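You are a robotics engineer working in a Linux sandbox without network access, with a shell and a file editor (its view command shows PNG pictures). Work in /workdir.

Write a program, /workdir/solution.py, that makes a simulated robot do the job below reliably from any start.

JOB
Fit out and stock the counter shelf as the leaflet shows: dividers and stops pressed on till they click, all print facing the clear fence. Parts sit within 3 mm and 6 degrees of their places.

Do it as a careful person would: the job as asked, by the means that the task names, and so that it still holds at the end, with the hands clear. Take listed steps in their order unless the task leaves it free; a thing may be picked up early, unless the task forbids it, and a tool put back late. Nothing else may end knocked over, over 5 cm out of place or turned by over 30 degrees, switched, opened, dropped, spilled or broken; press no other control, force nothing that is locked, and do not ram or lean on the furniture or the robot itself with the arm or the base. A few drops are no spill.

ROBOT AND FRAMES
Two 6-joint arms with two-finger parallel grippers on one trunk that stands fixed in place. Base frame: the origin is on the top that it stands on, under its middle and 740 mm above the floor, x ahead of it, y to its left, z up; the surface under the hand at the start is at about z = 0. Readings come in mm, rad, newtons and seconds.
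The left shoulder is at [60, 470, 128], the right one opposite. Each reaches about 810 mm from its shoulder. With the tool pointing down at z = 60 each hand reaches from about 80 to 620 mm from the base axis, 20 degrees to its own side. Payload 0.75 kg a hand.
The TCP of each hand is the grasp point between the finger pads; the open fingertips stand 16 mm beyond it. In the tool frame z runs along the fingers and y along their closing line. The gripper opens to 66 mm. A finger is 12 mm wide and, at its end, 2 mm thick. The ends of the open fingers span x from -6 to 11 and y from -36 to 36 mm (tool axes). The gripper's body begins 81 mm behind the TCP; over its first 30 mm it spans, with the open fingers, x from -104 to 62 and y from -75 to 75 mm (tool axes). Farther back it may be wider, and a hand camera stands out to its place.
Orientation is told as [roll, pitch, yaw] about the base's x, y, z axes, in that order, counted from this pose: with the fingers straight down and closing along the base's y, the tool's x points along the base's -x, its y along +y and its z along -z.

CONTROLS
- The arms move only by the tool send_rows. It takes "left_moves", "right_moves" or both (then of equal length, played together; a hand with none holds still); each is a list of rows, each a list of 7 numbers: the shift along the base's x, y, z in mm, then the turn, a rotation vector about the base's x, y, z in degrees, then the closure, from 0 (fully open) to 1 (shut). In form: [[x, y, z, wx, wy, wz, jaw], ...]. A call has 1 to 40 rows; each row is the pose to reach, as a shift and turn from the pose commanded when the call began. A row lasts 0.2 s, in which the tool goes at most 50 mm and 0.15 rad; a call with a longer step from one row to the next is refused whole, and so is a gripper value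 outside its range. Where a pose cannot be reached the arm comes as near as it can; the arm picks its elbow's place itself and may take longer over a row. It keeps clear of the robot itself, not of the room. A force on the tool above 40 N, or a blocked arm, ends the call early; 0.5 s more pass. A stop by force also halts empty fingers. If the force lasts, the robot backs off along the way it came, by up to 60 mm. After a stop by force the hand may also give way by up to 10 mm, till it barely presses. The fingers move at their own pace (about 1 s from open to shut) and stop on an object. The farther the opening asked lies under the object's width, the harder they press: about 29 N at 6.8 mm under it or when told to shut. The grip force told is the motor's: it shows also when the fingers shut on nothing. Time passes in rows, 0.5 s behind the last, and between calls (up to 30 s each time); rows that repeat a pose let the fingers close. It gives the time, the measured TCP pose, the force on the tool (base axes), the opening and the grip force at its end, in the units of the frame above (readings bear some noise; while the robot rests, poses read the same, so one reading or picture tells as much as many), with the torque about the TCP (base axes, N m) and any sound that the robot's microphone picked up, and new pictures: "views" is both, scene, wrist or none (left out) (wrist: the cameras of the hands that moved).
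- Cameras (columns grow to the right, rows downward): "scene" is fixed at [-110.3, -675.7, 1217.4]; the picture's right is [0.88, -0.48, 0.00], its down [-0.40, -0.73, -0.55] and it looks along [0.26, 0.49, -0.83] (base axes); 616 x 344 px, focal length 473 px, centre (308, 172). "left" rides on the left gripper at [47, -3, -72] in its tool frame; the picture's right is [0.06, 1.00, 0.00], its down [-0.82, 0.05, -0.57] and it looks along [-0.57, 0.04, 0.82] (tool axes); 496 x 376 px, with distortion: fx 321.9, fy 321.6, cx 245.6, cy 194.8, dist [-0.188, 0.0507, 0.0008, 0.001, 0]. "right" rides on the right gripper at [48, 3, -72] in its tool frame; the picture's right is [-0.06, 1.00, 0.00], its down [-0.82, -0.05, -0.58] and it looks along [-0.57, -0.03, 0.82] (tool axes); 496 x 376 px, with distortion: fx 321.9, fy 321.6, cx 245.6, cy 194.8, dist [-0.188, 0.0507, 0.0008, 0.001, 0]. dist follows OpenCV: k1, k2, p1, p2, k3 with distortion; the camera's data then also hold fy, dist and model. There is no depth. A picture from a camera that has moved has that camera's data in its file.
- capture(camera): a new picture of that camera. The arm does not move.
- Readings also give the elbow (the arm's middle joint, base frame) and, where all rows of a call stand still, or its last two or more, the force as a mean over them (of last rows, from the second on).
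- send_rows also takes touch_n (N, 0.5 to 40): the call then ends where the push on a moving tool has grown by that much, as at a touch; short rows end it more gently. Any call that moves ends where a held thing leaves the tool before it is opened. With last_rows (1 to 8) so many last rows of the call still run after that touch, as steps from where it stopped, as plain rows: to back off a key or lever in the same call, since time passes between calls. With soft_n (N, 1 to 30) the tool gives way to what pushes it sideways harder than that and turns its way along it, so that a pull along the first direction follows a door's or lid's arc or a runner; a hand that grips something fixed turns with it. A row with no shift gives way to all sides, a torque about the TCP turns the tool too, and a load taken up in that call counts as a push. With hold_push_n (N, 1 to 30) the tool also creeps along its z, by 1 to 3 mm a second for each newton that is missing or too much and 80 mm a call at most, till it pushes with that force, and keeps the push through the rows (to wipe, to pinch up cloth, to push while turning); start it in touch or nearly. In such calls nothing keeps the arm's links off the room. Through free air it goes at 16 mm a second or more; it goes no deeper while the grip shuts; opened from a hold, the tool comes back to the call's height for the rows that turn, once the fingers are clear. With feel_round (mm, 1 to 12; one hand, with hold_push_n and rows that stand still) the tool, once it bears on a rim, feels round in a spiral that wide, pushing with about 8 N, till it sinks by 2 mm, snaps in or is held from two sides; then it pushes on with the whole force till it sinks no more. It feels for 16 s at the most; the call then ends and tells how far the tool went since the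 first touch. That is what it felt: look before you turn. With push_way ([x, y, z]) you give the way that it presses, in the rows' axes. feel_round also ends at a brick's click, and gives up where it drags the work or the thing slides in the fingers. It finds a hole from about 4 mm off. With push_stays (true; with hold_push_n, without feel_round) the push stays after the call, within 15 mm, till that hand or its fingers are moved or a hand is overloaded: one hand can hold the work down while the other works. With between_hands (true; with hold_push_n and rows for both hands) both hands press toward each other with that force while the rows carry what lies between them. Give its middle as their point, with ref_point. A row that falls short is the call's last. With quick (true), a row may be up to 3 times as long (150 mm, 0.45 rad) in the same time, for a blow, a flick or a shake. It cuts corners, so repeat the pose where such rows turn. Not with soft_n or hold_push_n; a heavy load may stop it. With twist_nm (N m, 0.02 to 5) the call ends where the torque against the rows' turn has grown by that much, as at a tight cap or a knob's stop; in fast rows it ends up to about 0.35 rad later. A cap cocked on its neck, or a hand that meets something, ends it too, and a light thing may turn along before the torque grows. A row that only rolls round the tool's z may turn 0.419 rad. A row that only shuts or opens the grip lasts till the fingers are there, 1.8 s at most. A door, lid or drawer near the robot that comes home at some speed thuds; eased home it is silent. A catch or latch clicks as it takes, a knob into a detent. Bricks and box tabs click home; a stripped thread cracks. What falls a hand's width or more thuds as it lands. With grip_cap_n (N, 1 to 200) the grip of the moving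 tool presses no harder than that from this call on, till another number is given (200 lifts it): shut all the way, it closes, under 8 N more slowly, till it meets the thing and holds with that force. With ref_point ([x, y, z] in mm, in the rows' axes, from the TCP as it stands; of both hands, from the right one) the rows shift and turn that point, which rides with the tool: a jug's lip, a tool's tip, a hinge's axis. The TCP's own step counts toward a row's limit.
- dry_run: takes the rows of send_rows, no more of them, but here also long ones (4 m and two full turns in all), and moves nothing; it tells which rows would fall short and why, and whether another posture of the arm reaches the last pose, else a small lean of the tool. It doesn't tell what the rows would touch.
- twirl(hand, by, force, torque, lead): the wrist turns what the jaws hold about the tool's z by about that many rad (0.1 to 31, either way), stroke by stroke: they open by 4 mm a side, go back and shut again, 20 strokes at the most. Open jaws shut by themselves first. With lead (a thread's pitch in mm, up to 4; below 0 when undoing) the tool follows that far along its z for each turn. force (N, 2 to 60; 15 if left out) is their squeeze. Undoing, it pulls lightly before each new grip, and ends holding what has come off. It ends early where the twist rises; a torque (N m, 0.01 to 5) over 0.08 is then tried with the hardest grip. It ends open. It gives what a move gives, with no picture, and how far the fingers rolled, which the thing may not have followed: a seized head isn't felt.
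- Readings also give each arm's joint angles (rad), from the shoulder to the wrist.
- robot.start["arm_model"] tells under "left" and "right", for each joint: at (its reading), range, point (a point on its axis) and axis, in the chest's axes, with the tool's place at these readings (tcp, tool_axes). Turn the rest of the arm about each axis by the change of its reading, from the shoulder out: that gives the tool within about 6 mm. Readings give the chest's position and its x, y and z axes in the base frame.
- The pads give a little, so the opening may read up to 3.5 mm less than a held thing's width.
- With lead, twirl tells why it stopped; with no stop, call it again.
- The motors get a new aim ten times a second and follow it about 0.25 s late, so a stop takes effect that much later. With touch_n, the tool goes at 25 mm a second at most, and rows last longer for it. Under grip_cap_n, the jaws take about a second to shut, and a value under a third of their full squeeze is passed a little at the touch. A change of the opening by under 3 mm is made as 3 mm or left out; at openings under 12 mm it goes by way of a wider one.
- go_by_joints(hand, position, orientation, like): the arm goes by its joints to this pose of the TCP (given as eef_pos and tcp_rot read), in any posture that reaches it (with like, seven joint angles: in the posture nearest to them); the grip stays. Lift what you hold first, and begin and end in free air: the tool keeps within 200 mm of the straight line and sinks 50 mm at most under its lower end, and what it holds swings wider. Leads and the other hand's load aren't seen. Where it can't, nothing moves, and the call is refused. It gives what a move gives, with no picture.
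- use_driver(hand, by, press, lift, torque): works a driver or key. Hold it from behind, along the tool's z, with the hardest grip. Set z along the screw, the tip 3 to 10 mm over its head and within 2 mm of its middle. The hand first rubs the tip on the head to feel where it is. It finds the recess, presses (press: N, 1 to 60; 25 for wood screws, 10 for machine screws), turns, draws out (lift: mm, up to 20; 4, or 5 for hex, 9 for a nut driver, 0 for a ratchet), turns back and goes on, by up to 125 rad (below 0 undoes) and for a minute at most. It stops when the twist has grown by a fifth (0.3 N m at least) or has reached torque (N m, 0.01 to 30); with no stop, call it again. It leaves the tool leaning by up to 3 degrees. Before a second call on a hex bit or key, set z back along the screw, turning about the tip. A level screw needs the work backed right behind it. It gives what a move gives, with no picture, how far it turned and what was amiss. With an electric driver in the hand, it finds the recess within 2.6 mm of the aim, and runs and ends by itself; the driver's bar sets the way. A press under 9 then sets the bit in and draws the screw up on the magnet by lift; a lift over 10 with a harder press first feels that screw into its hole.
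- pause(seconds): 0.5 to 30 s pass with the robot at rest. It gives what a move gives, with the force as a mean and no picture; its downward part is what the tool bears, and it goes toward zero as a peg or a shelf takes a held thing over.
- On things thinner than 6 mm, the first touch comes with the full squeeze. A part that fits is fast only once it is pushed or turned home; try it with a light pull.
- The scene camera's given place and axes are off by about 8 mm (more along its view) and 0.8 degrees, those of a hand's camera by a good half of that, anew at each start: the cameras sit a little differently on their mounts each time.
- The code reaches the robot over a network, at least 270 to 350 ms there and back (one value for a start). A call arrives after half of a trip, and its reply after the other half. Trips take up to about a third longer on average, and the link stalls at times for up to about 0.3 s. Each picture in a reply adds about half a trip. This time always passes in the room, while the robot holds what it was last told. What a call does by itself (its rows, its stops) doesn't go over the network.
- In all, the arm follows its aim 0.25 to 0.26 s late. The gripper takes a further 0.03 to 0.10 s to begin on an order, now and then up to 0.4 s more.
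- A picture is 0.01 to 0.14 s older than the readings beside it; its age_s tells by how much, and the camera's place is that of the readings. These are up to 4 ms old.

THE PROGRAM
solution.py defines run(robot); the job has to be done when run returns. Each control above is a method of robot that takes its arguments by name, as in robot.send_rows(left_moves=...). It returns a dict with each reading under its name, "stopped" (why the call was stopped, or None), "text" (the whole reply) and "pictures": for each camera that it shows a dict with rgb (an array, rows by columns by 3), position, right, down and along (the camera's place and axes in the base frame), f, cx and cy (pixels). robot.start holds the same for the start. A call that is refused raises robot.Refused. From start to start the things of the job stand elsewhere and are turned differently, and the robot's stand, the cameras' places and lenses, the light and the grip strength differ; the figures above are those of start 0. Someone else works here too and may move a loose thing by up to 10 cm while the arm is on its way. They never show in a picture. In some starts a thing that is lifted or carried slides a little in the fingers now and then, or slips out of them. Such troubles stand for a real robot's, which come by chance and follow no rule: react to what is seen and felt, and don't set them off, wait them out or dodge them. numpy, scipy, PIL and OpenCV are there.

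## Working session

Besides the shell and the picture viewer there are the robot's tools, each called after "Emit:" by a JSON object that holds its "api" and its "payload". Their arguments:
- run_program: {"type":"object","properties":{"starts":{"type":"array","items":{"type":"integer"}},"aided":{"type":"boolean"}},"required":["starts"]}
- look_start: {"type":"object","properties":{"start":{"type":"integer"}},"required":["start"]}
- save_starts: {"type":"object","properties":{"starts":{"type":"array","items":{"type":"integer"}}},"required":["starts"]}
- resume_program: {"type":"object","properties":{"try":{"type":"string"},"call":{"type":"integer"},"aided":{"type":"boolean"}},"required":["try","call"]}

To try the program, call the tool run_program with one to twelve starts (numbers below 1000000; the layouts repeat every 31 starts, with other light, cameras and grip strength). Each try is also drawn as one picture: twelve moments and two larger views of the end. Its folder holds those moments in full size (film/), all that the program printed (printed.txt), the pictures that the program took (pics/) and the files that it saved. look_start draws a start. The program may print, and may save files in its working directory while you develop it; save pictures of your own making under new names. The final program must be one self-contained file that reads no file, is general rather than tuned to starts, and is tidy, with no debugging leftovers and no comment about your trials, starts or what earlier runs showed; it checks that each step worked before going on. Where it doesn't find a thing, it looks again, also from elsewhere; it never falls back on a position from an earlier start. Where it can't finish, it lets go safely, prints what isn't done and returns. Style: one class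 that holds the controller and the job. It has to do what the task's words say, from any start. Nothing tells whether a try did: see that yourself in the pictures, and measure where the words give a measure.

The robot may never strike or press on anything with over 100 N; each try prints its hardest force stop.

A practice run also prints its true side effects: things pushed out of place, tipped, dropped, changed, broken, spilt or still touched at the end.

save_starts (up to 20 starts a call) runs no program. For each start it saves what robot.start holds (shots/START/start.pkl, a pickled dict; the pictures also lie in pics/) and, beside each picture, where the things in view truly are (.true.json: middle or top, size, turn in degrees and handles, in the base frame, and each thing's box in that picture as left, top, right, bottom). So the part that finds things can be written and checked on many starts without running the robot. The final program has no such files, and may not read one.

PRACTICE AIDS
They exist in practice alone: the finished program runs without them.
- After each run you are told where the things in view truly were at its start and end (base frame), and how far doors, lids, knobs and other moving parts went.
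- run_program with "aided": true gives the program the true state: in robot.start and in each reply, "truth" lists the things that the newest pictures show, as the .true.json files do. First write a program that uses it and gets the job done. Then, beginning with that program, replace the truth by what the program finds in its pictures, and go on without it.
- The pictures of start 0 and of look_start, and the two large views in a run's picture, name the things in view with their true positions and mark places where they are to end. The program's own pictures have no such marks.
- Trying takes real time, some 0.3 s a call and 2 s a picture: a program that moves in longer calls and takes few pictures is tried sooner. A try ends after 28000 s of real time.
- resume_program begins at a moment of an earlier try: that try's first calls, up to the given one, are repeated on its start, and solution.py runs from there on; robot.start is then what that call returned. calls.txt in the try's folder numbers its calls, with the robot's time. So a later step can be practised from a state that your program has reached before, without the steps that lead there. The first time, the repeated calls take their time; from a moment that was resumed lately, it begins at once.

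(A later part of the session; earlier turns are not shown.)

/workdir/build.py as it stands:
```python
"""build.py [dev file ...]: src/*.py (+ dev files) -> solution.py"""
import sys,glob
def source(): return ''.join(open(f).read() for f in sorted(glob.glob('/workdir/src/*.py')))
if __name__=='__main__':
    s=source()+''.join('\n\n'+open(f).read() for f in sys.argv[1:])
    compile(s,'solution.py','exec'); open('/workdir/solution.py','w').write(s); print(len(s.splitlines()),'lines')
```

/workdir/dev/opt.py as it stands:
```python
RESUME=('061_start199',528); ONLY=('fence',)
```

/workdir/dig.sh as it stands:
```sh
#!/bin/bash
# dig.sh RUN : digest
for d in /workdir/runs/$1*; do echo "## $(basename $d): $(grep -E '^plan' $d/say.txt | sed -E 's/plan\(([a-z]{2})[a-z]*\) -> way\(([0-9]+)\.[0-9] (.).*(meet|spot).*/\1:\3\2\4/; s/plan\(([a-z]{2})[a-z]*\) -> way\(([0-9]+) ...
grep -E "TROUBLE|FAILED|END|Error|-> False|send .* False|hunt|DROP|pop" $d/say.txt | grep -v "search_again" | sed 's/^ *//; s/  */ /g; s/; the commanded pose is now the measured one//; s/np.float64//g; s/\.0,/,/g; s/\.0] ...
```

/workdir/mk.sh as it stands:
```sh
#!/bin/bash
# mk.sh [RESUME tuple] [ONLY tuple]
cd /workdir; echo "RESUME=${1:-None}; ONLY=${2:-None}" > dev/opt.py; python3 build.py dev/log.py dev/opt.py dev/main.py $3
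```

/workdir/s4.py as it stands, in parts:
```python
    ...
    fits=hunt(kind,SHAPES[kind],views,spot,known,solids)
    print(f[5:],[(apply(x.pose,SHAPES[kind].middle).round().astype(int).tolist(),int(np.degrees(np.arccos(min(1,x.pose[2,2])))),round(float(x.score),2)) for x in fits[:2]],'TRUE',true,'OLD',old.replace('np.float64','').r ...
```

```bash
cd /workdir && cut -c1-170 runs/062_start199/say.txt | head -60
```

```text
survey() #528 t1081 r0
== fence #528
plan(fence) -> way(24.0 rightg(x-0 c0.0) spot[449 -34   3])
draw_along(right fence g(x-0 c0.0) [449 -34   3]) #528 t1081 r8
  refit fence v118r 0.88/73 [-1.2  0.1 -0.1] [-0.1 -1.7  0. ] 
  refit fence v119r 0.85/53 [ 0.4 -0.  -0. ] [-0.  -0.1  0. ] 
  refit fence v120r 0.70/97 [ 3.1 -0.1  1.7] [-0.6 -1.  -0.6] 
== fence #539
plan(fence) -> way(10.0 leftg(x-80 c2.0) > rightg(x0 c0.0) meet)
pick_up(left fence g(x-80 c2.0)) #539 t1113 r23
  refit fence v121l 0.77/95 [ 0.2 -0.  -1.7] [ 0.2  3.8 -0.2] 
  refit fence v122l 0.93/98 [ 0.4 -0.  -1. ] [0.6 1.3 0.1] 
hand_over(left ?) #552 t1146 r34
  refit fence v123l 0.78/72 [-0.   0.1  1.8] [-0.  -0.5 -0.5] 
  register(view124 shelf) -> True 0.74/1392
  refit fence v124r 0.41/183 [ 4.6 -2.   0.3] [ 0.5 -0.5 -0.3] 
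  panel [ 88.2  43.8 148.4] tilt 49.9 true [ 86.9  43.4 150. ] yaw 9 tilt 51
  refit fence v125r 0.73/87 [-0.   0.6 -1. ] [ 1.8 -0.1  0.9] 
  refit fence v126r 0.55/89 [-1.1 -3.4  2.8] [1.6 0.6 1.4] 
insert(right [  0 -64  18]) #568 t1180 r54
  refit shelf v127r 0.72/550 [-0.4  1.1 -0.4] [-0.5 -0.1  0.2] 
  refit fence v127r 0.80/60 [ 0.   0.  -0.1] [ 0.   0.1 -0.1] 
  measure None [  3.9 -67.1 104.9] [ 0.6 -0.4 -0.3] true [  2.1 -66.4 102. ] yaw 0 tilt 2
  register(view128 shelf) -> True 0.75/972
  refit fence v128l 0.53/192 [-3.1  0.5 -2.7] [-2.7 -0.6  0.2] 
  panel [  0.4 -68.4 100.5] tilt 2.7 true [  1.6 -67.8 101. ] yaw 0 tilt 2
  glide 1 [-1.1 -0.3 21.1] yaw 0.11 F [-0.1  1.   1.1]
  refit shelf v130r 0.68/430 [-0.1  0.3  0.8] [ 0.1 -0.1 -0. ] 
  register(view129 shelf) -> True 0.72/1726
  refit fence v130r 0.65/208 [-0.1 -0.1 -1. ] [-0.4  0.2 -0.3] 
  measure view129 [ -1.1 -64.9  52.6] [-0.2  0.  -0. ] true [  0.  -64.1  53. ] yaw 0 tilt 2
    glide 1 [ 0.7  0.1 14.7] yaw -0.03 F [-0.5  1.2  1.7]
    settle 8 [-0.4 -0.2 12.8] yaw -0.01 F [-1.1 -1.7  1.5]
    glide 1 [-0.2  2.3  8.2] yaw -0.10 F [-1.3 -0.5  9.5]
    press (7, 0) [-0.2  2.   8.2] yaw -0.10 F [-0.6  0.2 10.3]
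    press (np.int64(7), 2) [0.1 2.  8. ] yaw 0.12 F [ 0.3  1.7 10.9]
    press (np.int64(7), 3.5) [0.8 1.  7.8] yaw 0.01 F [-0.3  0.5 11.8]
  enter(right [  0 -64  18] 0) -> False
  glide 1 [ 1.9 -0.2 13.5] yaw -0.24 F [ 1.8 -0.1  0.8]
  refit shelf v132r 0.67/445 [-0.  -0.3 -1.5] [ 0. -0. -0.] 
  register(view131 shelf) -> True 0.75/1308
  refit fence v132r 0.69/233 [ 0.6 -0.2  0.4] [-0.1 -0.4 -0.1] 
  measure view131 [  2.9 -63.5  51.2] [-0.2 -0.5 -0.3] true [  3.7 -62.5  52. ] yaw 0 tilt 2
    glide 1 [-6.6  1.1 19.2] yaw 0.01 F [0.8 4.4 0.4]
    settle 1 [-3.7  0.1 17.8] yaw -0.12 F [ 1.5  3.8 -0.3]
    glide 1 [-3.3 -0.9  9.5] yaw -0.09 F [-0.5  0.2  1.6]
    press (7, 0) [-3.5 -1.7  6.6] yaw -0.02 F [0.5 2.7 1.6]
    glide 1 [-0.4 -2.   5.8] yaw 0.38 F [-2.7 -0.7 -0.3]
    glide 1 [ 0.1 -0.7  1.9] yaw 0.07 F [-1.5  0.7  1.2]
  enter(right [  0 -64  18] 1) -> True
    glide 1 [ 0.2 -0.3  0.1] yaw 0.06 F [-2.7 -1.   2.8]
    refit shelf v134r 0.70/347 [0.1 0.1 0.2] [-0.2  0.1 -0.1] 
    register(view133 shelf) -> True 0.73/1275
    refit fence v134r 0.67/188 [-0.1  0.1 -0.3] [ 0.1  0.2 -0.1] 
    measure view133 [ -0.1 -64.4  34.4] [0.2 0.3 0.1] true [  1.  -63.7  35. ] yaw 0 tilt 1
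  push_home(right [  0 -64  18] ) -> True
    register(view135 shelf) -> True 0.74/1274
    register(view136 shelf) -> True 0.69/639
    refit fence v135l 0.66/228 [-0.   0.3 -0.5] [-0.1  0.1  0. ] 
  sits_right(fence [  0 -64  18] ) -> True [-0.1  0.3 -0.5] true [  1.  -63.7  35. ] yaw 0 tilt 0
```

```bash
cd /workdir && ./mk.sh "('061_start197',641)" "('fence',)"
```

```text
2612 lines
```

Emit:
{"api": "resume_program", "payload": {"try": "061_start197", "call": 641, "aided": true}}

```text
start 197: the program ran to its end; ended at 1587 s after 61 calls; force stops 0; side effects: none; picture: runs/063_start197/film.png
truly, at the start (base frame, mm): counter shelf middle [277.0, -3.0, 19.0], turned 93.0 degrees; front fence middle [408.0, -199.0, 25.0], turned -95.0 degrees; header board middle [455.0, -203.0, 76.0], turned -95.0 degrees; dish bar pack middle [119.0, -82.0, 34.0], turned 102.0 degrees; freshener pack middle [426.0, 82.0, 45.0], turned 91.0 degrees; rose soap pack middle [256.0, -229.0, 38.0], turned -138.0 degrees; lane divider middle [117.0, 79.0, 28.0], turned -73.0 degrees; lane divider middle [154.0, 186.0, 28.0], turned -102.0 degrees; lane divider middle [269.0, 253.0, 28.0], turned -116.0 degrees; lane divider middle [261.0, 326.0, 28.0], turned -85.0 degrees; back stop middle [409.0, 412.0, 6.0], turned -173.0 degrees; back stop middle [395.0, 300.0, 6.0], turned -132.0 degrees; back stop middle [262.0, 417.0, 6.0], turned 135.0 degrees; panel holder middle [432.0, -201.0, 13.0], turned -95.0 degrees; figure three tile middle [345.0, 493.0, 35.0], turned -90.0 degrees; figure four tile middle [275.0, 517.0, 35.0], turned -90.0 degrees
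truly, at the end (base frame, mm): counter shelf middle [277.0, -3.0, 19.0], turned 93.0 degrees; front fence middle [341.0, 0.0, 35.0], turned 93.0 degrees; header board middle [455.0, -203.0, 76.0], turned -95.0 degrees; dish bar pack middle [119.0, -82.0, 34.0], turned 102.0 degrees; freshener pack middle [426.0, 82.0, 45.0], turned 91.0 degrees; rose soap pack middle [256.0, -229.0, 38.0], turned -138.0 degrees; lane divider middle [275.0, 41.0, 46.0], turned 93.0 degrees; lane divider middle [270.0, 130.0, 46.0], turned -87.0 degrees; lane divider middle [284.0, -136.0, 46.0], turned -87.0 degrees; lane divider middle [278.0, -27.0, 46.0], turned -87.0 degrees; back stop middle [280.0, -82.0, 39.0], turned 94.0 degrees; back stop middle [272.0, 85.0, 39.0], turned 93.0 degrees; back stop middle [276.0, 7.0, 39.0], turned 94.0 degrees; figure three tile middle [345.0, 493.0, 35.0], turned -90.0 degrees; figure one tile middle [345.0, 541.0, 35.0], turned -90.0 degrees; figure four tile middle [275.0, 517.0, 35.0], turned -90.0 degrees
Not done: 1 x green, 1 x blue, 1 x red, 1 x header.
```

```bash
cd /workdir && ./mk.sh "('061_start200',225)" "('stop',)"
```

```text
2612 lines
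```

Emit:
{"api": "resume_program", "payload": {"try": "061_start200", "call": 225, "aided": true}}

```text
start 200: the program ran to its end; ended at 698 s after 78 calls; force stops 0; side effects: none; picture: runs/064_start200/film.png
truly, at the start (base frame, mm): counter shelf middle [234.0, 12.0, 19.0], turned 36.0 degrees; front fence middle [442.0, -234.0, 25.0], turned -94.0 degrees; header board middle [490.0, -238.0, 76.0], turned -94.0 degrees; dish bar pack middle [210.0, -410.0, 34.0], turned 20.0 degrees; freshener pack middle [632.0, -182.0, 45.0], turned -23.0 degrees; rose soap pack middle [273.0, -224.0, 38.0], turned 15.0 degrees; lane divider middle [301.0, 208.0, 28.0], turned -91.0 degrees; lane divider middle [307.0, 254.0, 28.0], turned -83.0 degrees; lane divider middle [296.0, 306.0, 28.0], turned -93.0 degrees; lane divider middle [356.0, 371.0, 28.0], turned -64.0 degrees; back stop middle [404.0, 275.0, 6.0], turned -180.0 degrees; back stop middle [484.0, 347.0, 6.0], turned -29.0 degrees; back stop middle [439.0, 116.0, 6.0], turned -16.0 degrees; counter shelf leaflet middle [652.0, 183.0, 133.0], turned -92.0 degrees; panel holder middle [466.0, -236.0, 13.0], turned -94.0 degrees; figure three tile middle [395.0, 493.0, 35.0], turned -90.0 degrees
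truly, at the end (base frame, mm): counter shelf middle [234.0, 12.0, 19.0], turned 36.0 degrees; front fence middle [442.0, -234.0, 25.0], turned -94.0 degrees; header board middle [490.0, -238.0, 76.0], turned -94.0 degrees; dish bar pack middle [210.0, -410.0, 34.0], turned 20.0 degrees; freshener pack middle [632.0, -182.0, 45.0], turned -23.0 degrees; rose soap pack middle [273.0, -224.0, 38.0], turned 15.0 degrees; lane divider middle [301.0, 208.0, 28.0], turned -91.0 degrees; lane divider middle [307.0, 254.0, 28.0], turned -83.0 degrees; lane divider middle [296.0, 306.0, 28.0], turned -93.0 degrees; lane divider middle [356.0, 371.0, 28.0], turned -64.0 degrees; back stop middle [305.0, 65.0, 39.0], turned 37.0 degrees; back stop middle [242.0, 18.0, 39.0], turned -144.0 degrees; back stop middle [170.0, -34.0, 39.0], turned -144.0 degrees; figure four tile middle [325.0, 517.0, 35.0], turned -90.0 degrees; figure five tile middle [325.0, 565.0, 35.0], turned -90.0 degrees; figure one tile middle [395.0, 541.0, 35.0], turned -90.0 degrees
Trouble: a stop was not found.
Not done: 4 x divider, 1 x fence, 1 x green, 1 x blue, 1 x red, 1 x header.
```

```bash
cd /workdir && ./dig.sh 063; ./dig.sh 064 25 200
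```

```text
## 063_start197: fe:r24S fe:l10H 
END {'green': 1, 'blue': 1, 'red': 1, 'header': 1} 62 186 1586.7 208 MB
## 064_start200: st:l8H 
TROUBLE a stop was not found
register(view74 shelf) -> False 0.00/0
hunt hunt73.pkl stop [422.9 249.4 0. ] 12s [([420, 183, 15], 90, (0.66), 496), ([333, 269, 30], 68, (0.23), 445), ([405, 366, 30], 49, (0.25), 203)] TRUE [([305, 65, 39], 0), ([422, 187, 16], 90)]
enter(right [10 1 18] 0) -> False
END {'divider': 4, 'fence': 1, 'green': 1, 'blue': 1, 'red': 1, 'header': 1} 79 86 697.5 239 MB
```

```bash
cd /workdir && ./mk.sh None None dev/drop.py
```

```text
2637 lines
```

Emit:
{"api": "run_program", "payload": {"starts": [205,206,207,208,209,210,211,212,213,214], "aided": true}}

```text
start 205: the program ran to its end; ended at 2551 s after 1160 calls; force stops 0; side effects: ln fresh was dropped, not set down; ln dish was dropped, not set down; ln soap was dropped, not set down; picture: runs/065_start205/film.png
truly, at the start (base frame, mm): counter shelf middle [265.0, -8.0, 19.0], turned -15.0 degrees; front fence middle [469.0, -135.0, 25.0], turned -91.0 degrees; header board middle [517.0, -136.0, 76.0], turned -91.0 degrees; dish bar pack middle [270.0, -230.0, 34.0], turned 116.0 degrees; freshener pack middle [173.0, -174.0, 45.0], turned 174.0 degrees; rose soap pack middle [260.0, -353.0, 38.0], turned 86.0 degrees; lane divider middle [306.0, 186.0, 28.0], turned -73.0 degrees; lane divider middle [300.0, 247.0, 28.0], turned -75.0 degrees; lane divider middle [288.0, 306.0, 28.0], turned -93.0 degrees; lane divider middle [168.0, 339.0, 28.0], turned -121.0 degrees; back stop middle [176.0, 162.0, 6.0], turned -42.0 degrees; back stop middle [483.0, 83.0, 6.0], turned -137.0 degrees; back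 stop middle [484.0, 409.0, 6.0], turned 51.0 degrees; panel holder middle [493.0, -136.0, 13.0], turned -91.0 degrees; figure four tile middle [325.0, 517.0, 35.0], turned -90.0 degrees; figure three tile middle [395.0, 493.0, 35.0], turned -90.0 degrees
truly, at the end (base frame, mm): counter shelf middle [265.0, -8.0, 19.0], turned -15.0 degrees; front fence middle [247.0, -70.0, 35.0], turned -15.0 degrees; header board middle [283.0, 55.0, 86.0], turned -15.0 degrees; dish bar pack middle [181.0, -19.0, 52.0], turned -15.0 degrees; freshener pack middle [266.0, -42.0, 63.0], turned -16.0 degrees; rose soap pack middle [342.0, -63.0, 56.0], turned -16.0 degrees; lane divider middle [137.0, 28.0, 46.0], turned 165.0 degrees; lane divider middle [242.0, -1.0, 46.0], turned 164.0 degrees; lane divider middle [308.0, -20.0, 46.0], turned 165.0 degrees; back stop middle [275.0, -10.0, 39.0], turned -16.0 degrees; back stop middle [351.0, -31.0, 39.0], turned -16.0 degrees; back stop middle [189.0, 14.0, 39.0], turned 165.0 degrees; figure four tile middle [325.0, 517.0, 35.0], turned -90.0 degrees; figure five tile middle [325.0, 565.0, 35.0], turned -90.0 degrees; figure three tile middle [395.0, 493.0, 35.0], turned -90.0 degrees; figure one tile middle [395.0, 541.0, 35.0], turned -90.0 degrees
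Trouble: the right hand has not got through.
Trouble: a stop was not found.
Trouble: a stop was not found.
Trouble: a stop was not found.
Trouble: a stop was not found.
Trouble: a stop was not found.
Trouble: the left hand has not got through.
Trouble: the right hand has not got through.
Trouble: the right hand has not got through.
Trouble: the green does not sit right.
Trouble: the right hand has not got through.
Trouble: the right hand has not got through.
The shelf is fitted out and stocked.

start 206: the program ran to its end; ended at 2440 s after 1177 calls; force stops 0; side effects: none; picture: runs/065_start206/film.png
truly, at the start (base frame, mm): counter shelf middle [232.0, -112.0, 19.0], turned -14.0 degrees; front fence middle [456.0, -316.0, 25.0], turned -96.0 degrees; header board middle [504.0, -320.0, 76.0], turned -96.0 degrees; dish bar pack middle [159.0, -307.0, 34.0], turned 134.0 degrees; freshener pack middle [218.0, -413.0, 45.0], turned -153.0 degrees; rose soap pack middle [318.0, -284.0, 38.0], turned 147.0 degrees; lane divider middle [420.0, 98.0, 28.0], turned -119.0 degrees; lane divider middle [178.0, 155.0, 28.0], turned -84.0 degrees; lane divider middle [316.0, 200.0, 28.0], turned -77.0 degrees; lane divider middle [324.0, 251.0, 28.0], turned -81.0 degrees; back stop middle [217.0, 99.0, 6.0], turned -140.0 degrees; back stop middle [442.0, 214.0, 6.0], turned 134.0 degrees; back stop middle [327.0, 89.0, 6.0], turned -5.0 degrees; counter shelf leaflet middle [622.0, 104.0, 133.0], turned -85.0 degrees; panel holder middle [480.0, -318.0, 13.0], turned -96.0 degrees; figure three tile middle [395.0, 393.0, 35.0], turned -90.0 degrees
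truly, at the end (base frame, mm): counter shelf middle [267.0, -95.0, 19.0], turned -15.0 degrees; front fence middle [250.0, -157.0, 35.0], turned -15.0 degrees; header board middle [283.0, -31.0, 86.0], turned -15.0 degrees; dish bar pack middle [183.0, -107.0, 52.0], turned -14.0 degrees; freshener pack middle [268.0, -130.0, 63.0], turned -14.0 degrees; rose soap pack middle [345.0, -149.0, 56.0], turned -15.0 degrees; lane divider middle [243.0, -89.0, 46.0], turned 166.0 degrees; lane divider middle [310.0, -106.0, 46.0], turned -15.0 degrees; lane divider middle [395.0, -128.0, 46.0], turned -15.0 degrees; lane divider middle [138.0, -61.0, 46.0], turned 165.0 degrees; back stop middle [191.0, -74.0, 39.0], turned -14.0 degrees; back stop middle [277.0, -97.0, 39.0], turned -15.0 degrees; back stop middle [353.0, -116.0, 39.0], turned -14.0 degrees; rupee tile middle [325.0, 513.0, 35.0], turned -90.0 degrees; figure five tile middle [325.0, 465.0, 35.0], turned -90.0 degrees; figure seven tile middle [395.0, 537.0, 35.0], turned -90.0 degrees
Trouble: the left hand has not got through.
Trouble: the left hand has not got through.
Trouble: a divider was not found.
Trouble: a divider was not found.
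Trouble: a divider was not found.
Trouble: a divider was not found.
Trouble: a divider was not found.
Trouble: the right hand has not got through.
Trouble: the fence has left the fingers.
Trouble: the held fence is not seen.
Trouble: the right hand has not got through.
Trouble: the right hand has not got through.
Trouble: the right hand has not got through.
The shelf is fitted out and stocked.

start 207: the program ran to its end; ended at 1800 s after 707 calls; force stops 0; side effects: none; picture: runs/065_start207/film.png
truly, at the start (base frame, mm): counter shelf middle [262.0, 30.0, 19.0], turned -157.0 degrees; front fence middle [459.0, -170.0, 25.0], turned -90.0 degrees; header board middle [507.0, -170.0, 76.0], turned -90.0 degrees; dish bar pack middle [208.0, -247.0, 34.0], turned 117.0 degrees; freshener pack middle [341.0, -155.0, 45.0], turned 82.0 degrees; rose soap pack middle [299.0, -363.0, 38.0], turned 62.0 degrees; lane divider middle [333.0, 194.0, 28.0], turned -100.0 degrees; lane divider middle [277.0, 248.0, 28.0], turned -92.0 degrees; lane divider middle [303.0, 296.0, 28.0], turned -86.0 degrees; lane divider middle [302.0, 376.0, 28.0], turned -110.0 degrees; back stop middle [401.0, 371.0, 6.0], turned -86.0 degrees; back stop middle [141.0, 208.0, 6.0], turned 43.0 degrees; figure three tile middle [395.0, 493.0, 35.0], turned -90.0 degrees; figure four tile middle [325.0, 517.0, 35.0], turned -90.0 degrees; figure one tile middle [395.0, 541.0, 35.0], turned -90.0 degrees; figure five tile middle [325.0, 565.0, 35.0], turned -90.0 degrees
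truly, at the end (base frame, mm): counter shelf middle [262.0, 30.0, 19.0], turned -157.0 degrees; front fence middle [427.0, -38.0, 12.0], turned -104.0 degrees; header board middle [507.0, -170.0, 76.0], turned -90.0 degrees; dish bar pack middle [208.0, -247.0, 34.0], turned 117.0 degrees; freshener pack middle [341.0, -155.0, 45.0], turned 82.0 degrees; rose soap pack middle [299.0, -363.0, 38.0], turned 62.0 degrees; lane divider middle [139.0, -21.0, 46.0], turned 23.0 degrees; lane divider middle [385.0, 81.0, 46.0], turned 23.0 degrees; lane divider middle [284.0, 39.0, 46.0], turned -157.0 degrees; lane divider middle [221.0, 13.0, 46.0], turned -157.0 degrees; back stop middle [181.0, -5.0, 39.0], turned -157.0 degrees; back stop middle [335.0, 60.0, 39.0], turned 23.0 degrees; back stop middle [253.0, 25.0, 39.0], turned -157.0 degrees; figure four tile middle [325.0, 517.0, 35.0], turned -90.0 degrees; figure five tile middle [325.0, 565.0, 35.0], turned -90.0 degrees; figure one tile middle [395.0, 541.0, 35.0], turned -90.0 degrees
Trouble: the left hand has not got through.
Trouble: the right hand has not got through.
Trouble: the right hand has not got through.
Trouble: there is no way to bring the fence to its place.
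Trouble: there is no way to bring the fence to its place.
Trouble: there is no way to bring the fence to its place.
Trouble: the fence is not where it was.
Trouble: there is no way to bring the fence to its place.
Trouble: the fingers missed the fence.
Trouble: the fence is not where it was.
Trouble: there is no way to bring the fence to its place.
Trouble: there is no way to bring the fence to its place.
Trouble: there is no way to bring the fence to its place.
Trouble: there is no way to bring the fence to its place.
Not done: 1 x fence, 1 x green, 1 x blue, 1 x red, 1 x header.

start 208: the program ran to its end; ended at 2022 s after 753 calls; force stops 0; side effects: none; picture: runs/065_start208/film.png
truly, at the start (base frame, mm): counter shelf middle [200.0, -92.0, 19.0], turned -93.0 degrees; front fence middle [446.0, -268.0, 25.0], turned -86.0 degrees; header board middle [494.0, -265.0, 76.0], turned -86.0 degrees; dish bar pack middle [352.0, -240.0, 34.0], turned 27.0 degrees; freshener pack middle [217.0, -413.0, 45.0], turned -177.0 degrees; rose soap pack middle [605.0, -302.0, 38.0], turned 127.0 degrees; lane divider middle [299.0, 94.0, 28.0], turned -100.0 degrees; lane divider middle [415.0, 172.0, 28.0], turned -125.0 degrees; lane divider middle [263.0, 147.0, 28.0], turned -87.0 degrees; lane divider middle [247.0, 277.0, 28.0], turned -62.0 degrees; back stop middle [482.0, 249.0, 6.0], turned 65.0 degrees; back stop middle [394.0, -64.0, 6.0], turned -137.0 degrees; back stop middle [492.0, 31.0, 6.0], turned 176.0 degrees; panel holder middle [470.0, -266.0, 13.0], turned -86.0 degrees; figure three tile middle [395.0, 393.0, 35.0], turned -90.0 degrees; counter shelf leaflet middle [662.0, -14.0, 133.0], turned -87.0 degrees
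truly, at the end (base frame, mm): counter shelf middle [200.0, -92.0, 19.0], turned -93.0 degrees; front fence middle [314.0, -129.0, 12.0], turned -104.0 degrees; header board middle [492.0, -265.0, 76.0], turned -87.0 degrees; dish bar pack middle [352.0, -240.0, 34.0], turned 27.0 degrees; freshener pack middle [217.0, -413.0, 45.0], turned -177.0 degrees; rose soap pack middle [605.0, -302.0, 38.0], turned 127.0 degrees; lane divider middle [198.0, -136.0, 46.0], turned 87.0 degrees; lane divider middle [206.0, 41.0, 46.0], turned -93.0 degrees; lane divider middle [201.0, -68.0, 46.0], turned -93.0 degrees; lane divider middle [194.0, -225.0, 46.0], turned -93.0 degrees; back stop middle [197.0, -180.0, 39.0], turned -93.0 degrees; back stop middle [200.0, -102.0, 39.0], turned 88.0 degrees; back stop middle [204.0, -13.0, 39.0], turned 87.0 degrees; rupee tile middle [325.0, 513.0, 35.0], turned -90.0 degrees; figure seven tile middle [395.0, 537.0, 35.0], turned -90.0 degrees; figure nine tile middle [395.0, 489.0, 35.0], turned -90.0 degrees
Trouble: the left hand has not got through.
Trouble: a stop was not found.
Trouble: a stop was not found.
Trouble: a stop was not found.
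Trouble: the left hand has not got through.
Trouble: the left hand has not got through.
Trouble: the right hand has not got through.
Trouble: there is no way to bring the fence to its place.
Trouble: there is no way to bring the fence to its place.
Trouble: there is no way to bring the fence to its place.
Trouble: there is no way to bring the fence to its place.
Trouble: there is no way to bring the fence to its place.
Trouble: there is no way to bring the fence to its place.
Trouble: there is no way to bring the fence to its place.
Trouble: there is no way to bring the fence to its place.
Trouble: there is no way to bring the fence to its place.
Trouble: there is no way to bring the fence to its place.
Trouble: there is no way to bring the fence to its place.
Not done: 1 x fence, 1 x green, 1 x blue, 1 x red, 1 x header.

start 209: the program ran to its end; ended at 1753 s after 892 calls; force stops 0; side effects: none; picture: runs/065_start209/film.png
truly, at the start (base frame, mm): counter shelf middle [229.0, 72.0, 19.0], turned -89.0 degrees; front fence middle [387.0, -143.0, 25.0], turned -90.0 degrees; header board middle [435.0, -143.0, 76.0], turned -90.0 degrees; dish bar pack middle [262.0, -144.0, 34.0], turned -48.0 degrees; freshener pack middle [48.0, -201.0, 45.0], turned -157.0 degrees; rose soap pack middle [250.0, -297.0, 38.0], turned 142.0 degrees; lane divider middle [187.0, 263.0, 28.0], turned -92.0 degrees; lane divider middle [334.0, 266.0, 28.0], turned -107.0 degrees; lane divider middle [311.0, 336.0, 28.0], turned -70.0 degrees; lane divider middle [245.0, 430.0, 28.0], turned -83.0 degrees; back stop middle [428.0, 42.0, 6.0], turned -11.0 degrees; back stop middle [363.0, 157.0, 6.0], turned 90.0 degrees; back stop middle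 [435.0, 254.0, 6.0], turned -120.0 degrees; panel holder middle [411.0, -143.0, 13.0], turned -90.0 degrees; figure three tile middle [345.0, 543.0, 35.0], turned -90.0 degrees; figure four tile middle [275.0, 567.0, 35.0], turned -90.0 degrees
truly, at the end (base frame, mm): counter shelf middle [229.0, 72.0, 19.0], turned -89.0 degrees; front fence middle [165.0, 71.0, 35.0], turned -89.0 degrees; header board middle [435.0, -143.0, 76.0], turned -90.0 degrees; dish bar pack middle [254.0, 62.0, 86.0], turned -8.0 degrees; freshener pack middle [48.0, -201.0, 45.0], turned -157.0 degrees; rose soap pack middle [197.0, -17.0, 56.0], turned -89.0 degrees; lane divider middle [227.0, 204.0, 46.0], turned -89.0 degrees; lane divider middle [231.0, -61.0, 46.0], turned 91.0 degrees; lane divider middle [228.0, 96.0, 46.0], turned -89.0 degrees; lane divider middle [229.0, 27.0, 46.0], turned -89.0 degrees; back stop middle [230.0, 62.0, 39.0], turned -89.0 degrees; back stop middle [228.0, 150.0, 39.0], turned 91.0 degrees; figure three tile middle [345.0, 543.0, 35.0], turned -90.0 degrees; figure four tile middle [275.0, 567.0, 35.0], turned -90.0 degrees; figure five tile middle [275.0, 615.0, 35.0], turned -90.0 degrees; figure holder middle [310.0, 615.0, 8.0], turned -90.0 degrees
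Trouble: the left hand has not got through.
Trouble: the left hand has not got through.
Trouble: the left hand has not got through.
Trouble: the right hand has not got through.
Trouble: the red is not where it was.
Trouble: the right hand has not got through.
Trouble: no hand reaches the place of the blue.
Trouble: no hand reaches the place of the blue.
Trouble: no hand reaches the place of the blue.
Trouble: no hand reaches the place of the blue.
Trouble: no hand reaches the place of the blue.
Trouble: no hand reaches the place of the blue.
Trouble: no hand reaches the place of the blue.
Trouble: no hand reaches the place of the blue.
Trouble: no hand reaches the place of the blue.
Trouble: no hand reaches the place of the blue.
Trouble: no hand reaches the place of the blue.
Trouble: no hand reaches the place of the blue.
Not done: 1 x green, 1 x blue, 1 x header.

start 210: the program ran to its end; ended at 1765 s after 672 calls; force stops 0; side effects: none; picture: runs/065_start210/film.png
truly, at the start (base frame, mm): counter shelf middle [260.0, -50.0, 19.0], turned -90.0 degrees; front fence middle [407.0, -269.0, 25.0], turned -81.0 degrees; header board middle [454.0, -261.0, 76.0], turned -81.0 degrees; dish bar pack middle [21.0, -132.0, 34.0], turned -118.0 degrees; freshener pack middle [331.0, -354.0, 45.0], turned 87.0 degrees; rose soap pack middle [257.0, -442.0, 38.0], turned -3.0 degrees; lane divider middle [151.0, 143.0, 28.0], turned -106.0 degrees; lane divider middle [208.0, 203.0, 28.0], turned -92.0 degrees; lane divider middle [309.0, 247.0, 28.0], turned -91.0 degrees; lane divider middle [299.0, 168.0, 28.0], turned -95.0 degrees; back stop middle [445.0, -46.0, 6.0], turned 136.0 degrees; back stop middle [414.0, 257.0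, 6.0], turned -1.0 degrees; back stop middle [399.0, 85.0, 6.0], turned 17.0 degrees; panel holder middle [431.0, -265.0, 13.0], turned -81.0 degrees; figure three tile middle [345.0, 443.0, 35.0], turned -90.0 degrees; counter shelf leaflet middle [618.0, 42.0, 133.0], turned -90.0 degrees
truly, at the end (base frame, mm): counter shelf middle [260.0, -50.0, 19.0], turned -90.0 degrees; front fence middle [364.0, -259.0, 2.0], turned -86.0 degrees; header board middle [454.0, -264.0, 76.0], turned -82.0 degrees; dish bar pack middle [21.0, -132.0, 34.0], turned -118.0 degrees; freshener pack middle [329.0, -355.0, 45.0], turned 89.0 degrees; rose soap pack middle [257.0, -442.0, 38.0], turned -3.0 degrees; lane divider middle [260.0, -26.0, 46.0], turned 90.0 degrees; lane divider middle [260.0, 82.0, 46.0], turned 90.0 degrees; lane divider middle [260.0, -183.0, 46.0], turned 90.0 degrees; lane divider middle [260.0, -95.0, 46.0], turned 90.0 degrees; back stop middle [261.0, -60.0, 39.0], turned -90.0 degrees; back stop middle [261.0, 28.0, 39.0], turned -90.0 degrees; back stop middle [261.0, -139.0, 39.0], turned -91.0 degrees; figure holder middle [310.0, 515.0, 8.0], turned -90.0 degrees; panel holder middle [431.0, -267.0, 13.0], turned -82.0 degrees
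Trouble: the right hand has not got through.
Trouble: the right hand has not got through.
Trouble: the right hand has not got through.
Trouble: there is no way to bring the fence to its place.
Trouble: there is no way to bring the fence to its place.
Trouble: there is no way to bring the fence to its place.
Trouble: the fingers missed the fence.
Trouble: the fence is not where it was.
Trouble: the fence is not where it was.
Trouble: the fence is not where it was.
Trouble: the fence is not where it was.
Trouble: the fence is not where it was.
Not done: 1 x fence, 1 x green, 1 x blue, 1 x red, 1 x header.

start 211: the program ran to its end; ended at 2006 s after 817 calls; force stops 0; side effects: none; picture: runs/065_start211/film.png
truly, at the start (base frame, mm): counter shelf middle [310.0, -100.0, 19.0], turned -90.0 degrees; front fence middle [475.0, -333.0, 25.0], turned -92.0 degrees; header board middle [523.0, -334.0, 76.0], turned -92.0 degrees; dish bar pack middle [115.0, -185.0, 34.0], turned 62.0 degrees; freshener pack middle [167.0, -320.0, 45.0], turned 151.0 degrees; rose soap pack middle [336.0, -375.0, 38.0], turned 39.0 degrees; lane divider middle [386.0, 79.0, 28.0], turned -93.0 degrees; lane divider middle [183.0, 158.0, 28.0], turned -90.0 degrees; lane divider middle [351.0, 140.0, 28.0], turned -82.0 degrees; lane divider middle [224.0, 224.0, 28.0], turned -83.0 degrees; back stop middle [164.0, 286.0, 6.0], turned -92.0 degrees; back stop middle [142.0, -86.0, 6.0], turned -81.0 degrees; back stop middle [333.0, 315.0, 6.0], turned 13.0 degrees; figure three tile middle [395.0, 393.0, 35.0], turned -90.0 degrees; figure one tile middle [395.0, 441.0, 35.0], turned -90.0 degrees; figure nine tile middle [395.0, 489.0, 35.0],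 turned -90.0 degrees
truly, at the end (base frame, mm): counter shelf middle [310.0, -100.0, 19.0], turned -90.0 degrees; front fence middle [475.0, -333.0, 25.0], turned -92.0 degrees; header board middle [523.0, -334.0, 76.0], turned -92.0 degrees; dish bar pack middle [115.0, -185.0, 34.0], turned 62.0 degrees; freshener pack middle [167.0, -320.0, 45.0], turned 151.0 degrees; rose soap pack middle [336.0, -375.0, 38.0], turned 38.0 degrees; lane divider middle [286.0, -374.0, 55.0], turned -168.0 degrees; lane divider middle [310.0, -76.0, 46.0], turned 90.0 degrees; lane divider middle [310.0, -144.0, 46.0], turned -90.0 degrees; lane divider middle [310.0, -233.0, 46.0], turned -90.0 degrees; back stop middle [311.0, -21.0, 39.0], turned 90.0 degrees; back stop middle [311.0, -110.0, 39.0], turned -90.0 degrees; back stop middle [311.0, -189.0, 39.0], turned -89.0 degrees; rupee tile middle [325.0, 513.0, 35.0], turned -90.0 degrees; figure five tile middle [325.0, 465.0, 35.0], turned -90.0 degrees; figure one tile middle [395.0, 441.0, 35.0], turned -90.0 degrees
Trouble: the left hand has not got through.
Trouble: a stop was not found.
Trouble: the right hand has not got through.
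Trouble: a divider was not found.
Trouble: a divider was not found.
Trouble: a divider was not found.
Trouble: a divider was not found.
Trouble: a divider was not found.
Trouble: a divider was not found.
Trouble: a divider was not found.
Trouble: a divider was not found.
Trouble: a divider was not found.
Trouble: a divider was not found.
Trouble: a divider was not found.
Trouble: a divider was not found.
Not done: 1 x divider, 1 x fence, 1 x green, 1 x blue, 1 x red, 1 x header.

start 212: the program ran to its end; ended at 3856 s after 1687 calls; force stops 0; side effects: none; picture: runs/065_start212/film.png
truly, at the start (base frame, mm): counter shelf middle [213.0, -37.0, 19.0], turned -69.0 degrees; front fence middle [417.0, -248.0, 25.0], turned -94.0 degrees; header board middle [465.0, -251.0, 76.0], turned -94.0 degrees; dish bar pack middle [285.0, -290.0, 34.0], turned -120.0 degrees; freshener pack middle [213.0, -451.0, 45.0], turned -105.0 degrees; rose soap pack middle [137.0, -267.0, 38.0], turned 174.0 degrees; lane divider middle [218.0, 159.0, 28.0], turned -82.0 degrees; lane divider middle [364.0, 202.0, 28.0], turned -56.0 degrees; lane divider middle [212.0, 211.0, 28.0], turned -89.0 degrees; lane divider middle [363.0, 310.0, 28.0], turned -89.0 degrees; back stop middle [431.0, -56.0, 6.0], turned -74.0 degrees; back stop middle [255.0, 358.0, 6.0], turned -59.0 degrees; back stop middle [412.0, 52.0, 6.0], turned 58.0 degrees; panel holder middle [441.0, -249.0, 13.0], turned -94.0 degrees; counter shelf leaflet middle [603.0, 70.0, 133.0], turned -90.0 degrees; figure three tile middle [345.0, 443.0, 35.0], turned -90.0 degrees
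truly, at the end (base frame, mm): counter shelf middle [213.0, -37.0, 19.0], turned -69.0 degrees; front fence middle [152.0, -61.0, 35.0], turned 111.0 degrees; header board middle [465.0, -251.0, 76.0], turned -94.0 degrees; dish bar pack middle [169.0, 15.0, 71.0], turned 21.0 degrees; freshener pack middle [185.0, -58.0, 63.0], turned -69.0 degrees; rose soap pack middle [102.0, -192.0, 23.0], turned -64.0 degrees; lane divider middle [204.0, -14.0, 46.0], turned -69.0 degrees; lane divider middle [164.0, 87.0, 46.0], turned -68.0 degrees; lane divider middle [262.0, -161.0, 46.0], turned -69.0 degrees; lane divider middle [229.0, -78.0, 46.0], turned 111.0 degrees; back stop middle [185.0, 37.0, 39.0], turned -68.0 degrees; back stop middle [246.0, -119.0, 39.0], turned 112.0 degrees; figure nine tile middle [345.0, 539.0, 35.0], turned -90.0 degrees; figure one tile middle [345.0, 491.0, 35.0], turned -90.0 degrees; figure five tile middle [275.0, 515.0, 35.0], turned -90.0 degrees; rupee tile middle [275.0, 563.0, 35.0], turned -90.0 degrees
Trouble: the right hand has not got through.
Trouble: the right hand has not got through.
Trouble: the right hand has not got through.
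Trouble: the right hand has not got through.
Trouble: the right hand has not got through.
Trouble: the right hand has not got through.
Trouble: the red was not lifted.
Trouble: the right hand has not got through.
Trouble: there is no way to bring the green to its place.
Trouble: there is no way to bring the green to its place.
Trouble: there is no way to bring the green to its place.
Trouble: there is no way to bring the green to its place.
Trouble: there is no way to bring the green to its place.
Trouble: there is no way to bring the green to its place.
Trouble: there is no way to bring the green to its place.
Trouble: there is no way to bring the green to its place.
Trouble: there is no way to bring the green to its place.
Trouble: there is no way to bring the green to its place.
Not done: 1 x green, 1 x red, 1 x header.

start 213: the program ran to its end; ended at 1959 s after 1025 calls; force stops 7, the hardest at 60 N; side effects: none; picture: runs/065_start213/film.png
truly, at the start (base frame, mm): counter shelf middle [310.0, -100.0, 19.0], turned -90.0 degrees; front fence middle [457.0, -249.0, 25.0], turned -89.0 degrees; header board middle [505.0, -248.0, 76.0], turned -89.0 degrees; dish bar pack middle [278.0, -311.0, 34.0], turned -172.0 degrees; freshener pack middle [150.0, -249.0, 45.0], turned -161.0 degrees; rose soap pack middle [215.0, -398.0, 38.0], turned 116.0 degrees; lane divider middle [222.0, 90.0, 28.0], turned -87.0 degrees; lane divider middle [391.0, 98.0, 28.0], turned -101.0 degrees; lane divider middle [312.0, 164.0, 28.0], turned -67.0 degrees; lane divider middle [177.0, 245.0, 28.0], turned -82.0 degrees; back stop middle [435.0, 40.0, 6.0], turned 81.0 degrees; back stop middle [155.0, -4.0, 6.0], turned 11.0 degrees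; back stop middle [416.0, 206.0, 6.0], turned 26.0 degrees; figure three tile middle [395.0, 393.0, 35.0], turned -90.0 degrees; figure four tile middle [325.0, 417.0, 35.0], turned -90.0 degrees; figure one tile middle [395.0, 441.0, 35.0], turned -90.0 degrees
truly, at the end (base frame, mm): counter shelf middle [310.0, -100.0, 19.0], turned -90.0 degrees; front fence middle [457.0, -249.0, 25.0], turned -89.0 degrees; header board middle [505.0, -248.0, 76.0], turned -89.0 degrees; dish bar pack middle [281.0, -319.0, 34.0], turned -177.0 degrees; freshener pack middle [150.0, -249.0, 45.0], turned -161.0 degrees; rose soap pack middle [215.0, -398.0, 38.0], turned 116.0 degrees; lane divider middle [310.0, -144.0, 46.0], turned -90.0 degrees; lane divider middle [310.0, -233.0, 46.0], turned -90.0 degrees; lane divider middle [310.0, -266.0, 14.0], turned -90.0 degrees; lane divider middle [310.0, -76.0, 46.0], turned 90.0 degrees; back stop middle [311.0, -21.0, 39.0], turned -91.0 degrees; back stop middle [311.0, -110.0, 39.0], turned -90.0 degrees; back stop middle [311.0, -189.0, 39.0], turned -89.0 degrees; rupee tile middle [325.0, 513.0, 35.0], turned -90.0 degrees; figure five tile middle [325.0, 465.0, 35.0], turned -90.0 degrees; figure seven tile middle [395.0, 537.0, 35.0], turned -90.0 degrees
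Trouble: the right hand has not got through.
Trouble: the right hand has not got through.
Trouble: the divider does not go home.
Trouble: the divider does not go home.
Trouble: the divider does not go home.
Trouble: the right hand has not got through.
Trouble: the divider is not where it was.
Trouble: the divider is out of reach.
Trouble: the divider is out of reach.
Trouble: the divider is out of reach.
Trouble: the divider is out of reach.
Trouble: the divider is out of reach.
Trouble: the fingers missed the divider.
Trouble: the divider is out of reach.
Trouble: the right hand has not got through.
Trouble: the divider is not where it was.
Trouble: a divider was not found.
Not done: 1 x divider, 1 x fence, 1 x green, 1 x blue, 1 x red, 1 x header.

start 214: the program ran to its end; ended at 1663 s after 658 calls; force stops 0; side effects: none; picture: runs/065_start214/film.png
truly, at the start (base frame, mm): counter shelf middle [236.0, -50.0, 19.0], turned -12.0 degrees; front fence middle [454.0, -246.0, 25.0], turned -88.0 degrees; header board middle [502.0, -245.0, 76.0], turned -88.0 degrees; dish bar pack middle [293.0, -414.0, 34.0], turned -110.0 degrees; freshener pack middle [462.0, 31.0, 45.0], turned -51.0 degrees; rose soap pack middle [320.0, -263.0, 38.0], turned 36.0 degrees; lane divider middle [252.0, 106.0, 28.0], turned -65.0 degrees; lane divider middle [283.0, 198.0, 28.0], turned -80.0 degrees; lane divider middle [420.0, 242.0, 28.0], turned -82.0 degrees; lane divider middle [201.0, 301.0, 28.0], turned -76.0 degrees; back stop middle [453.0, 182.0, 6.0], turned 153.0 degrees; back stop middle [396.0, 312.0, 6.0], turned 102.0 degrees; back stop middle [309.0, 326.0, 6.0], turned -99.0 degrees; figure three tile middle [395.0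, 443.0, 35.0], turned -90.0 degrees; figure four tile middle [325.0, 467.0, 35.0], turned -90.0 degrees; panel holder middle [478.0, -245.0, 13.0], turned -88.0 degrees
truly, at the end (base frame, mm): counter shelf middle [279.0, -39.0, 19.0], turned -12.0 degrees; front fence middle [454.0, -246.0, 25.0], turned -88.0 degrees; header board middle [502.0, -245.0, 76.0], turned -88.0 degrees; dish bar pack middle [293.0, -414.0, 34.0], turned -110.0 degrees; freshener pack middle [462.0, 31.0, 45.0], turned -51.0 degrees; rose soap pack middle [320.0, -263.0, 38.0], turned 36.0 degrees; lane divider middle [252.0, 106.0, 28.0], turned -65.0 degrees; lane divider middle [283.0, 198.0, 28.0], turned -80.0 degrees; lane divider middle [420.0, 242.0, 28.0], turned -82.0 degrees; lane divider middle [201.0, 301.0, 28.0], turned -76.0 degrees; figure five tile middle [325.0, 515.0, 35.0], turned -90.0 degrees; rupee tile middle [325.0, 563.0, 35.0], turned -90.0 degrees; figure four tile middle [325.0, 467.0, 35.0], turned -90.0 degrees; figure nine tile middle [395.0, 539.0, 35.0], turned -90.0 degrees; figure one tile middle [395.0, 491.0, 35.0], turned -90.0 degrees; figure seven tile middle [395.0, 587.0, 35.0], turned -90.0 degrees
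Trouble: the right hand has not got through.
Trouble: a stop was not found.
Trouble: a stop was not found.
Trouble: a stop was not found.
Trouble: a stop was not found.
Trouble: a stop was not found.
Trouble: a stop was not found.
Trouble: a stop was not found.
Trouble: a stop was not found.
Trouble: a stop was not found.
Trouble: there is no way to bring the stop to its place.
Trouble: a stop was not found.
Trouble: a stop was not found.
Not done: 1 x stop, 4 x divider, 1 x fence, 1 x green, 1 x blue, 1 x red, 1 x header.
```

```bash
cd /workdir && for s in 207 208 210 211 213 214; do echo "### $s"; tac runs/065_start$s/say.txt | awk '/DROP/{n++} {print} n=='$([ $s = 213 ] && echo 2 || echo 1)'{exit}' | tac | grep -E "^==|DROP|TROUBLE|^plan|hunt|FAILED|draw_al|send" | sed 's/^ *//; s/  */ /g; s/np.float64//g; s/\.0,/,/g; s/\.0]/]/g; s/; the commanded pose is now the measured one//' | cut -c1-200 | head -$([ $s = 213 -o $s = 210 ] && echo 26 || echo 9); done
```

```text
### 207
DROP fence row 5 of 11 None 0.0 [([428, -39, 12], -102, 128)]
send right False test drop None [-3.1 -3.5 -1.9] #524
TROUBLE the right hand has not got through
hunt hunt113.pkl fence [342.6 51. 0. ] 30s [([427, -40, 17], 55, (0.48), 455), ([427, -39, 27], 129, (0.43), 447), ([432, -39, 23], 93, (0.37), 432)] TRUE [([428, -39, 12], 128)]
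== fence #539
TROUBLE there is no way to bring the fence to its place
hunt hunt118.pkl fence [406.8 -16.3 0. ] 38s [([428, -39, 16], 50, (0.57), 645), ([427, -38, 15], 46, (0.48), 650), ([431, -39, 27], 103, (0.44), 601)] TRUE [([428, -39, 12], 128)]
== fence #553
TROUBLE there is no way to bring the fence to its place
### 208
DROP fence row 6 of 13 None 0.0 [([314, -129, 12], -104, 52)]
send right False test drop None [0.8 1.9 0.5] #606
TROUBLE the right hand has not got through
hunt hunt171.pkl fence [ 189.1 -108.4 0. ] 66s [([316, -136, 10], 70, (0.74), 369), ([316, -136, 10], 108, (0.74), 366), ([316, -136, 10], 70, (0.74), 367)] TRUE [([314, -129, 12], 52)]
== fence #620
TROUBLE there is no way to bring the fence to its place
hunt hunt176.pkl fence [ 285.9 -124.1 0. ] 66s [([315, -133, 15], 128, (0.63), 639), ([315, -133, 14], 52, (0.62), 642), ([315, -133, 13], 123, (0.57), 566)] TRUE [([314, -129, 12], 52)]
== fence #632
TROUBLE there is no way to bring the fence to its place
### 210
DROP fence row 2 of 13 None 0.0 [([370, -209, 15], -83, 81)]
send right False test drop None [2.8 2.8 1. ] #491
TROUBLE the right hand has not got through
hunt hunt117.pkl fence [ 302.4 -114.6 0. ] 50s [([374, -208, 17], 84, (0.58), 528), ([374, -208, 17], 95, (0.58), 528), ([374, -208, 17], 84, (0.58), 528)] TRUE [([370, -209, 15], 81)]
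== fence #502
TROUBLE there is no way to bring the fence to its place
hunt hunt122.pkl fence [ 353.6 -181. 0. ] 64s [([374, -207, 17], 83, (0.67), 681), ([374, -207, 17], 96, (0.67), 680), ([374, -207, 17], 96, (0.67), 680)] TRUE [([370, -209, 15], 81)]
== fence #515
TROUBLE there is no way to bring the fence to its place
hunt hunt127.pkl fence [ 371.5 -204.7 0. ] 57s [([374, -207, 17], 97, (0.68), 656), ([374, -207, 17], 83, (0.68), 656), ([374, -207, 18], 82, (0.68), 657)] TRUE [([370, -209, 15], 81)]
== fence #527
TROUBLE there is no way to bring the fence to its place
hunt hunt132.pkl fence [ 371.7 -204.9 0. ] 56s [([374, -208, 17], 82, (0.67), 659), ([374, -207, 17], 81, (0.68), 649), ([374, -207, 17], 98, (0.67), 649)] TRUE [([370, -209, 15], 81)]
== fence #539
plan(fence) -> way(24.0 rightg(x0 c0.0) spot[ 382 -252 14])
draw_along(right fence g(x0 c0.0) [ 382 -252 14]) #539 t1330 r1542
== fence #550
plan(fence) -> way(9.5 rightg(x0 c0.0) > leftg(x-55 c1.5) meet)
TROUBLE the fingers missed the fence
== fence #562
plan(fence) -> way(9.5 rightg(x0 c0.0) > leftg(x-55 c1.5) meet)
refit fence v142r 0.17/86 [ 2.9 0.2 -0.2] [-0.2 0.6 1.9] FAILED
TROUBLE the fence is not where it was
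hunt hunt144.pkl fence [ 365.8 -253.7 0. ] 39s [([365, -248, 9], 109, (0.6), 496), ([365, -248, 9], 70, (0.59), 496), ([365, -247, 9], 107, (0.58), 501)] TRUE [([363, -248, 10], 63)]
== fence #579
plan(fence) -> way(24.0 rightg(x-108 c2.7) spot[ 385 -380 9])
### 211
DROP divider row 20 of 40 thud 0.0 [([286, -374, 55], -168, 73), ([183, 158, 28], -90, 0), ([310, -144, 46], -90, 0), ([224, 224, 28], -83, 0)]
send right False test drop thud [2.4 3. 0.9] #389
TROUBLE the right hand has not got through
hunt hunt92.pkl divider [ 287.5 -230.9 0. ] 51s [([287, -237, 1], 97, (0.26), 374), ([315, -237, 2], 97, (0.22), 315), ([290, -409, 26], 1, (0.18), 502)] TRUE [([286, -374, 55], 73), ([310, -144, 46],
== divider #396
plan(divider) -> way(20.5 leftg(x38 c8.5) > rightg(x0 c4.0) meet)
send right True None snap [ 5.5 2.8 20. ] #438
== divider #441
plan(divider) -> way(5.6 leftg(x0 c2.8) > leftg(x0 c2.8))
### 213
DROP divider row 13 of 17 thud 0.0 [([222, 90, 28], -87, 0), ([391, 98, 28], -101, 0), ([306, -252, 20], -90, 69), ([177, 245, 28], -82, 0)]
send right False test drop thud [0. 1.1 1.6] #292
TROUBLE the right hand has not got through
hunt hunt81.pkl divider [ 313.5 -205.7 0. ] 53s [([311, -255, 22], 68, (0.68), 607), ([311, -254, 20], 76, (0.52), 558), ([94, -36, 53], 30, (0.35), 200)] TRUE [([306, -252, 20], 69)]
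== divider #301
plan(divider) -> way(20.5 leftg(x38 c8.5) > rightg(x0 c4.0) meet)
TROUBLE the divider does not go home
== divider #416
plan(divider) -> way(0.0 rightg(x1 c0.0) > rightg(x1 c0.0))
TROUBLE the divider does not go home
== divider #504
plan(divider) -> way(5.0 rightg(x1 c0.0) > rightg(x1 c0.0))
TROUBLE the divider does not go home
== divider #626
plan(divider) -> way(5.0 rightg(x1 c0.0) > rightg(x1 c0.0))
send right True None snap [-0.1 0.8 19.7] #669
== divider #672
plan(divider) -> way(20.5 leftg(x38 c8.5) > rightg(x0 c4.0) meet)
send right True None snap [ 3.2 2.3 13.9] #712
== divider #715
plan(divider) -> way(5.6 leftg(x0 c2.8) > leftg(x0 c2.8))
send left True None snap [ 0.5 0.7 14.4] #746
== divider #749
plan(divider) -> way(20.0 rightg(x0 c0.0) spot[ 360 -480 0])
DROP green row 3 of 26 thud 0.0 [([286, -326, 34], -170, 0)]
send right False test drop thud [-2.1 -0.6 -1.2] #796
### 214
DROP stop row 7 of 13 None 0.0 [([453, 182, 6], 153, 101), ([63, 9, 6], -172, 101), ([309, 326, 6], -99, 101)]
send right False test drop None [-0.5 -4.4 -1.2] #205
TROUBLE the right hand has not got through
hunt hunt56.pkl stop [218.1 5. 0. ] 53s [([73, 8, 8], 102, (0.26), 432), ([73, 8, 8], 102, (0.26), 427)] TRUE [([63, 9, 6], 101)]
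== stop #215
plan(stop) -> way(8.1 leftg(x0 c0.0) > rightg(x0 c0.0) meet)
send right True None snap [ 1.5 3.7 16.3] #262
== stop #265
plan(stop) -> way(8.0 leftg(x0 c0.0) > rightg(x0 c0.0) meet)
```

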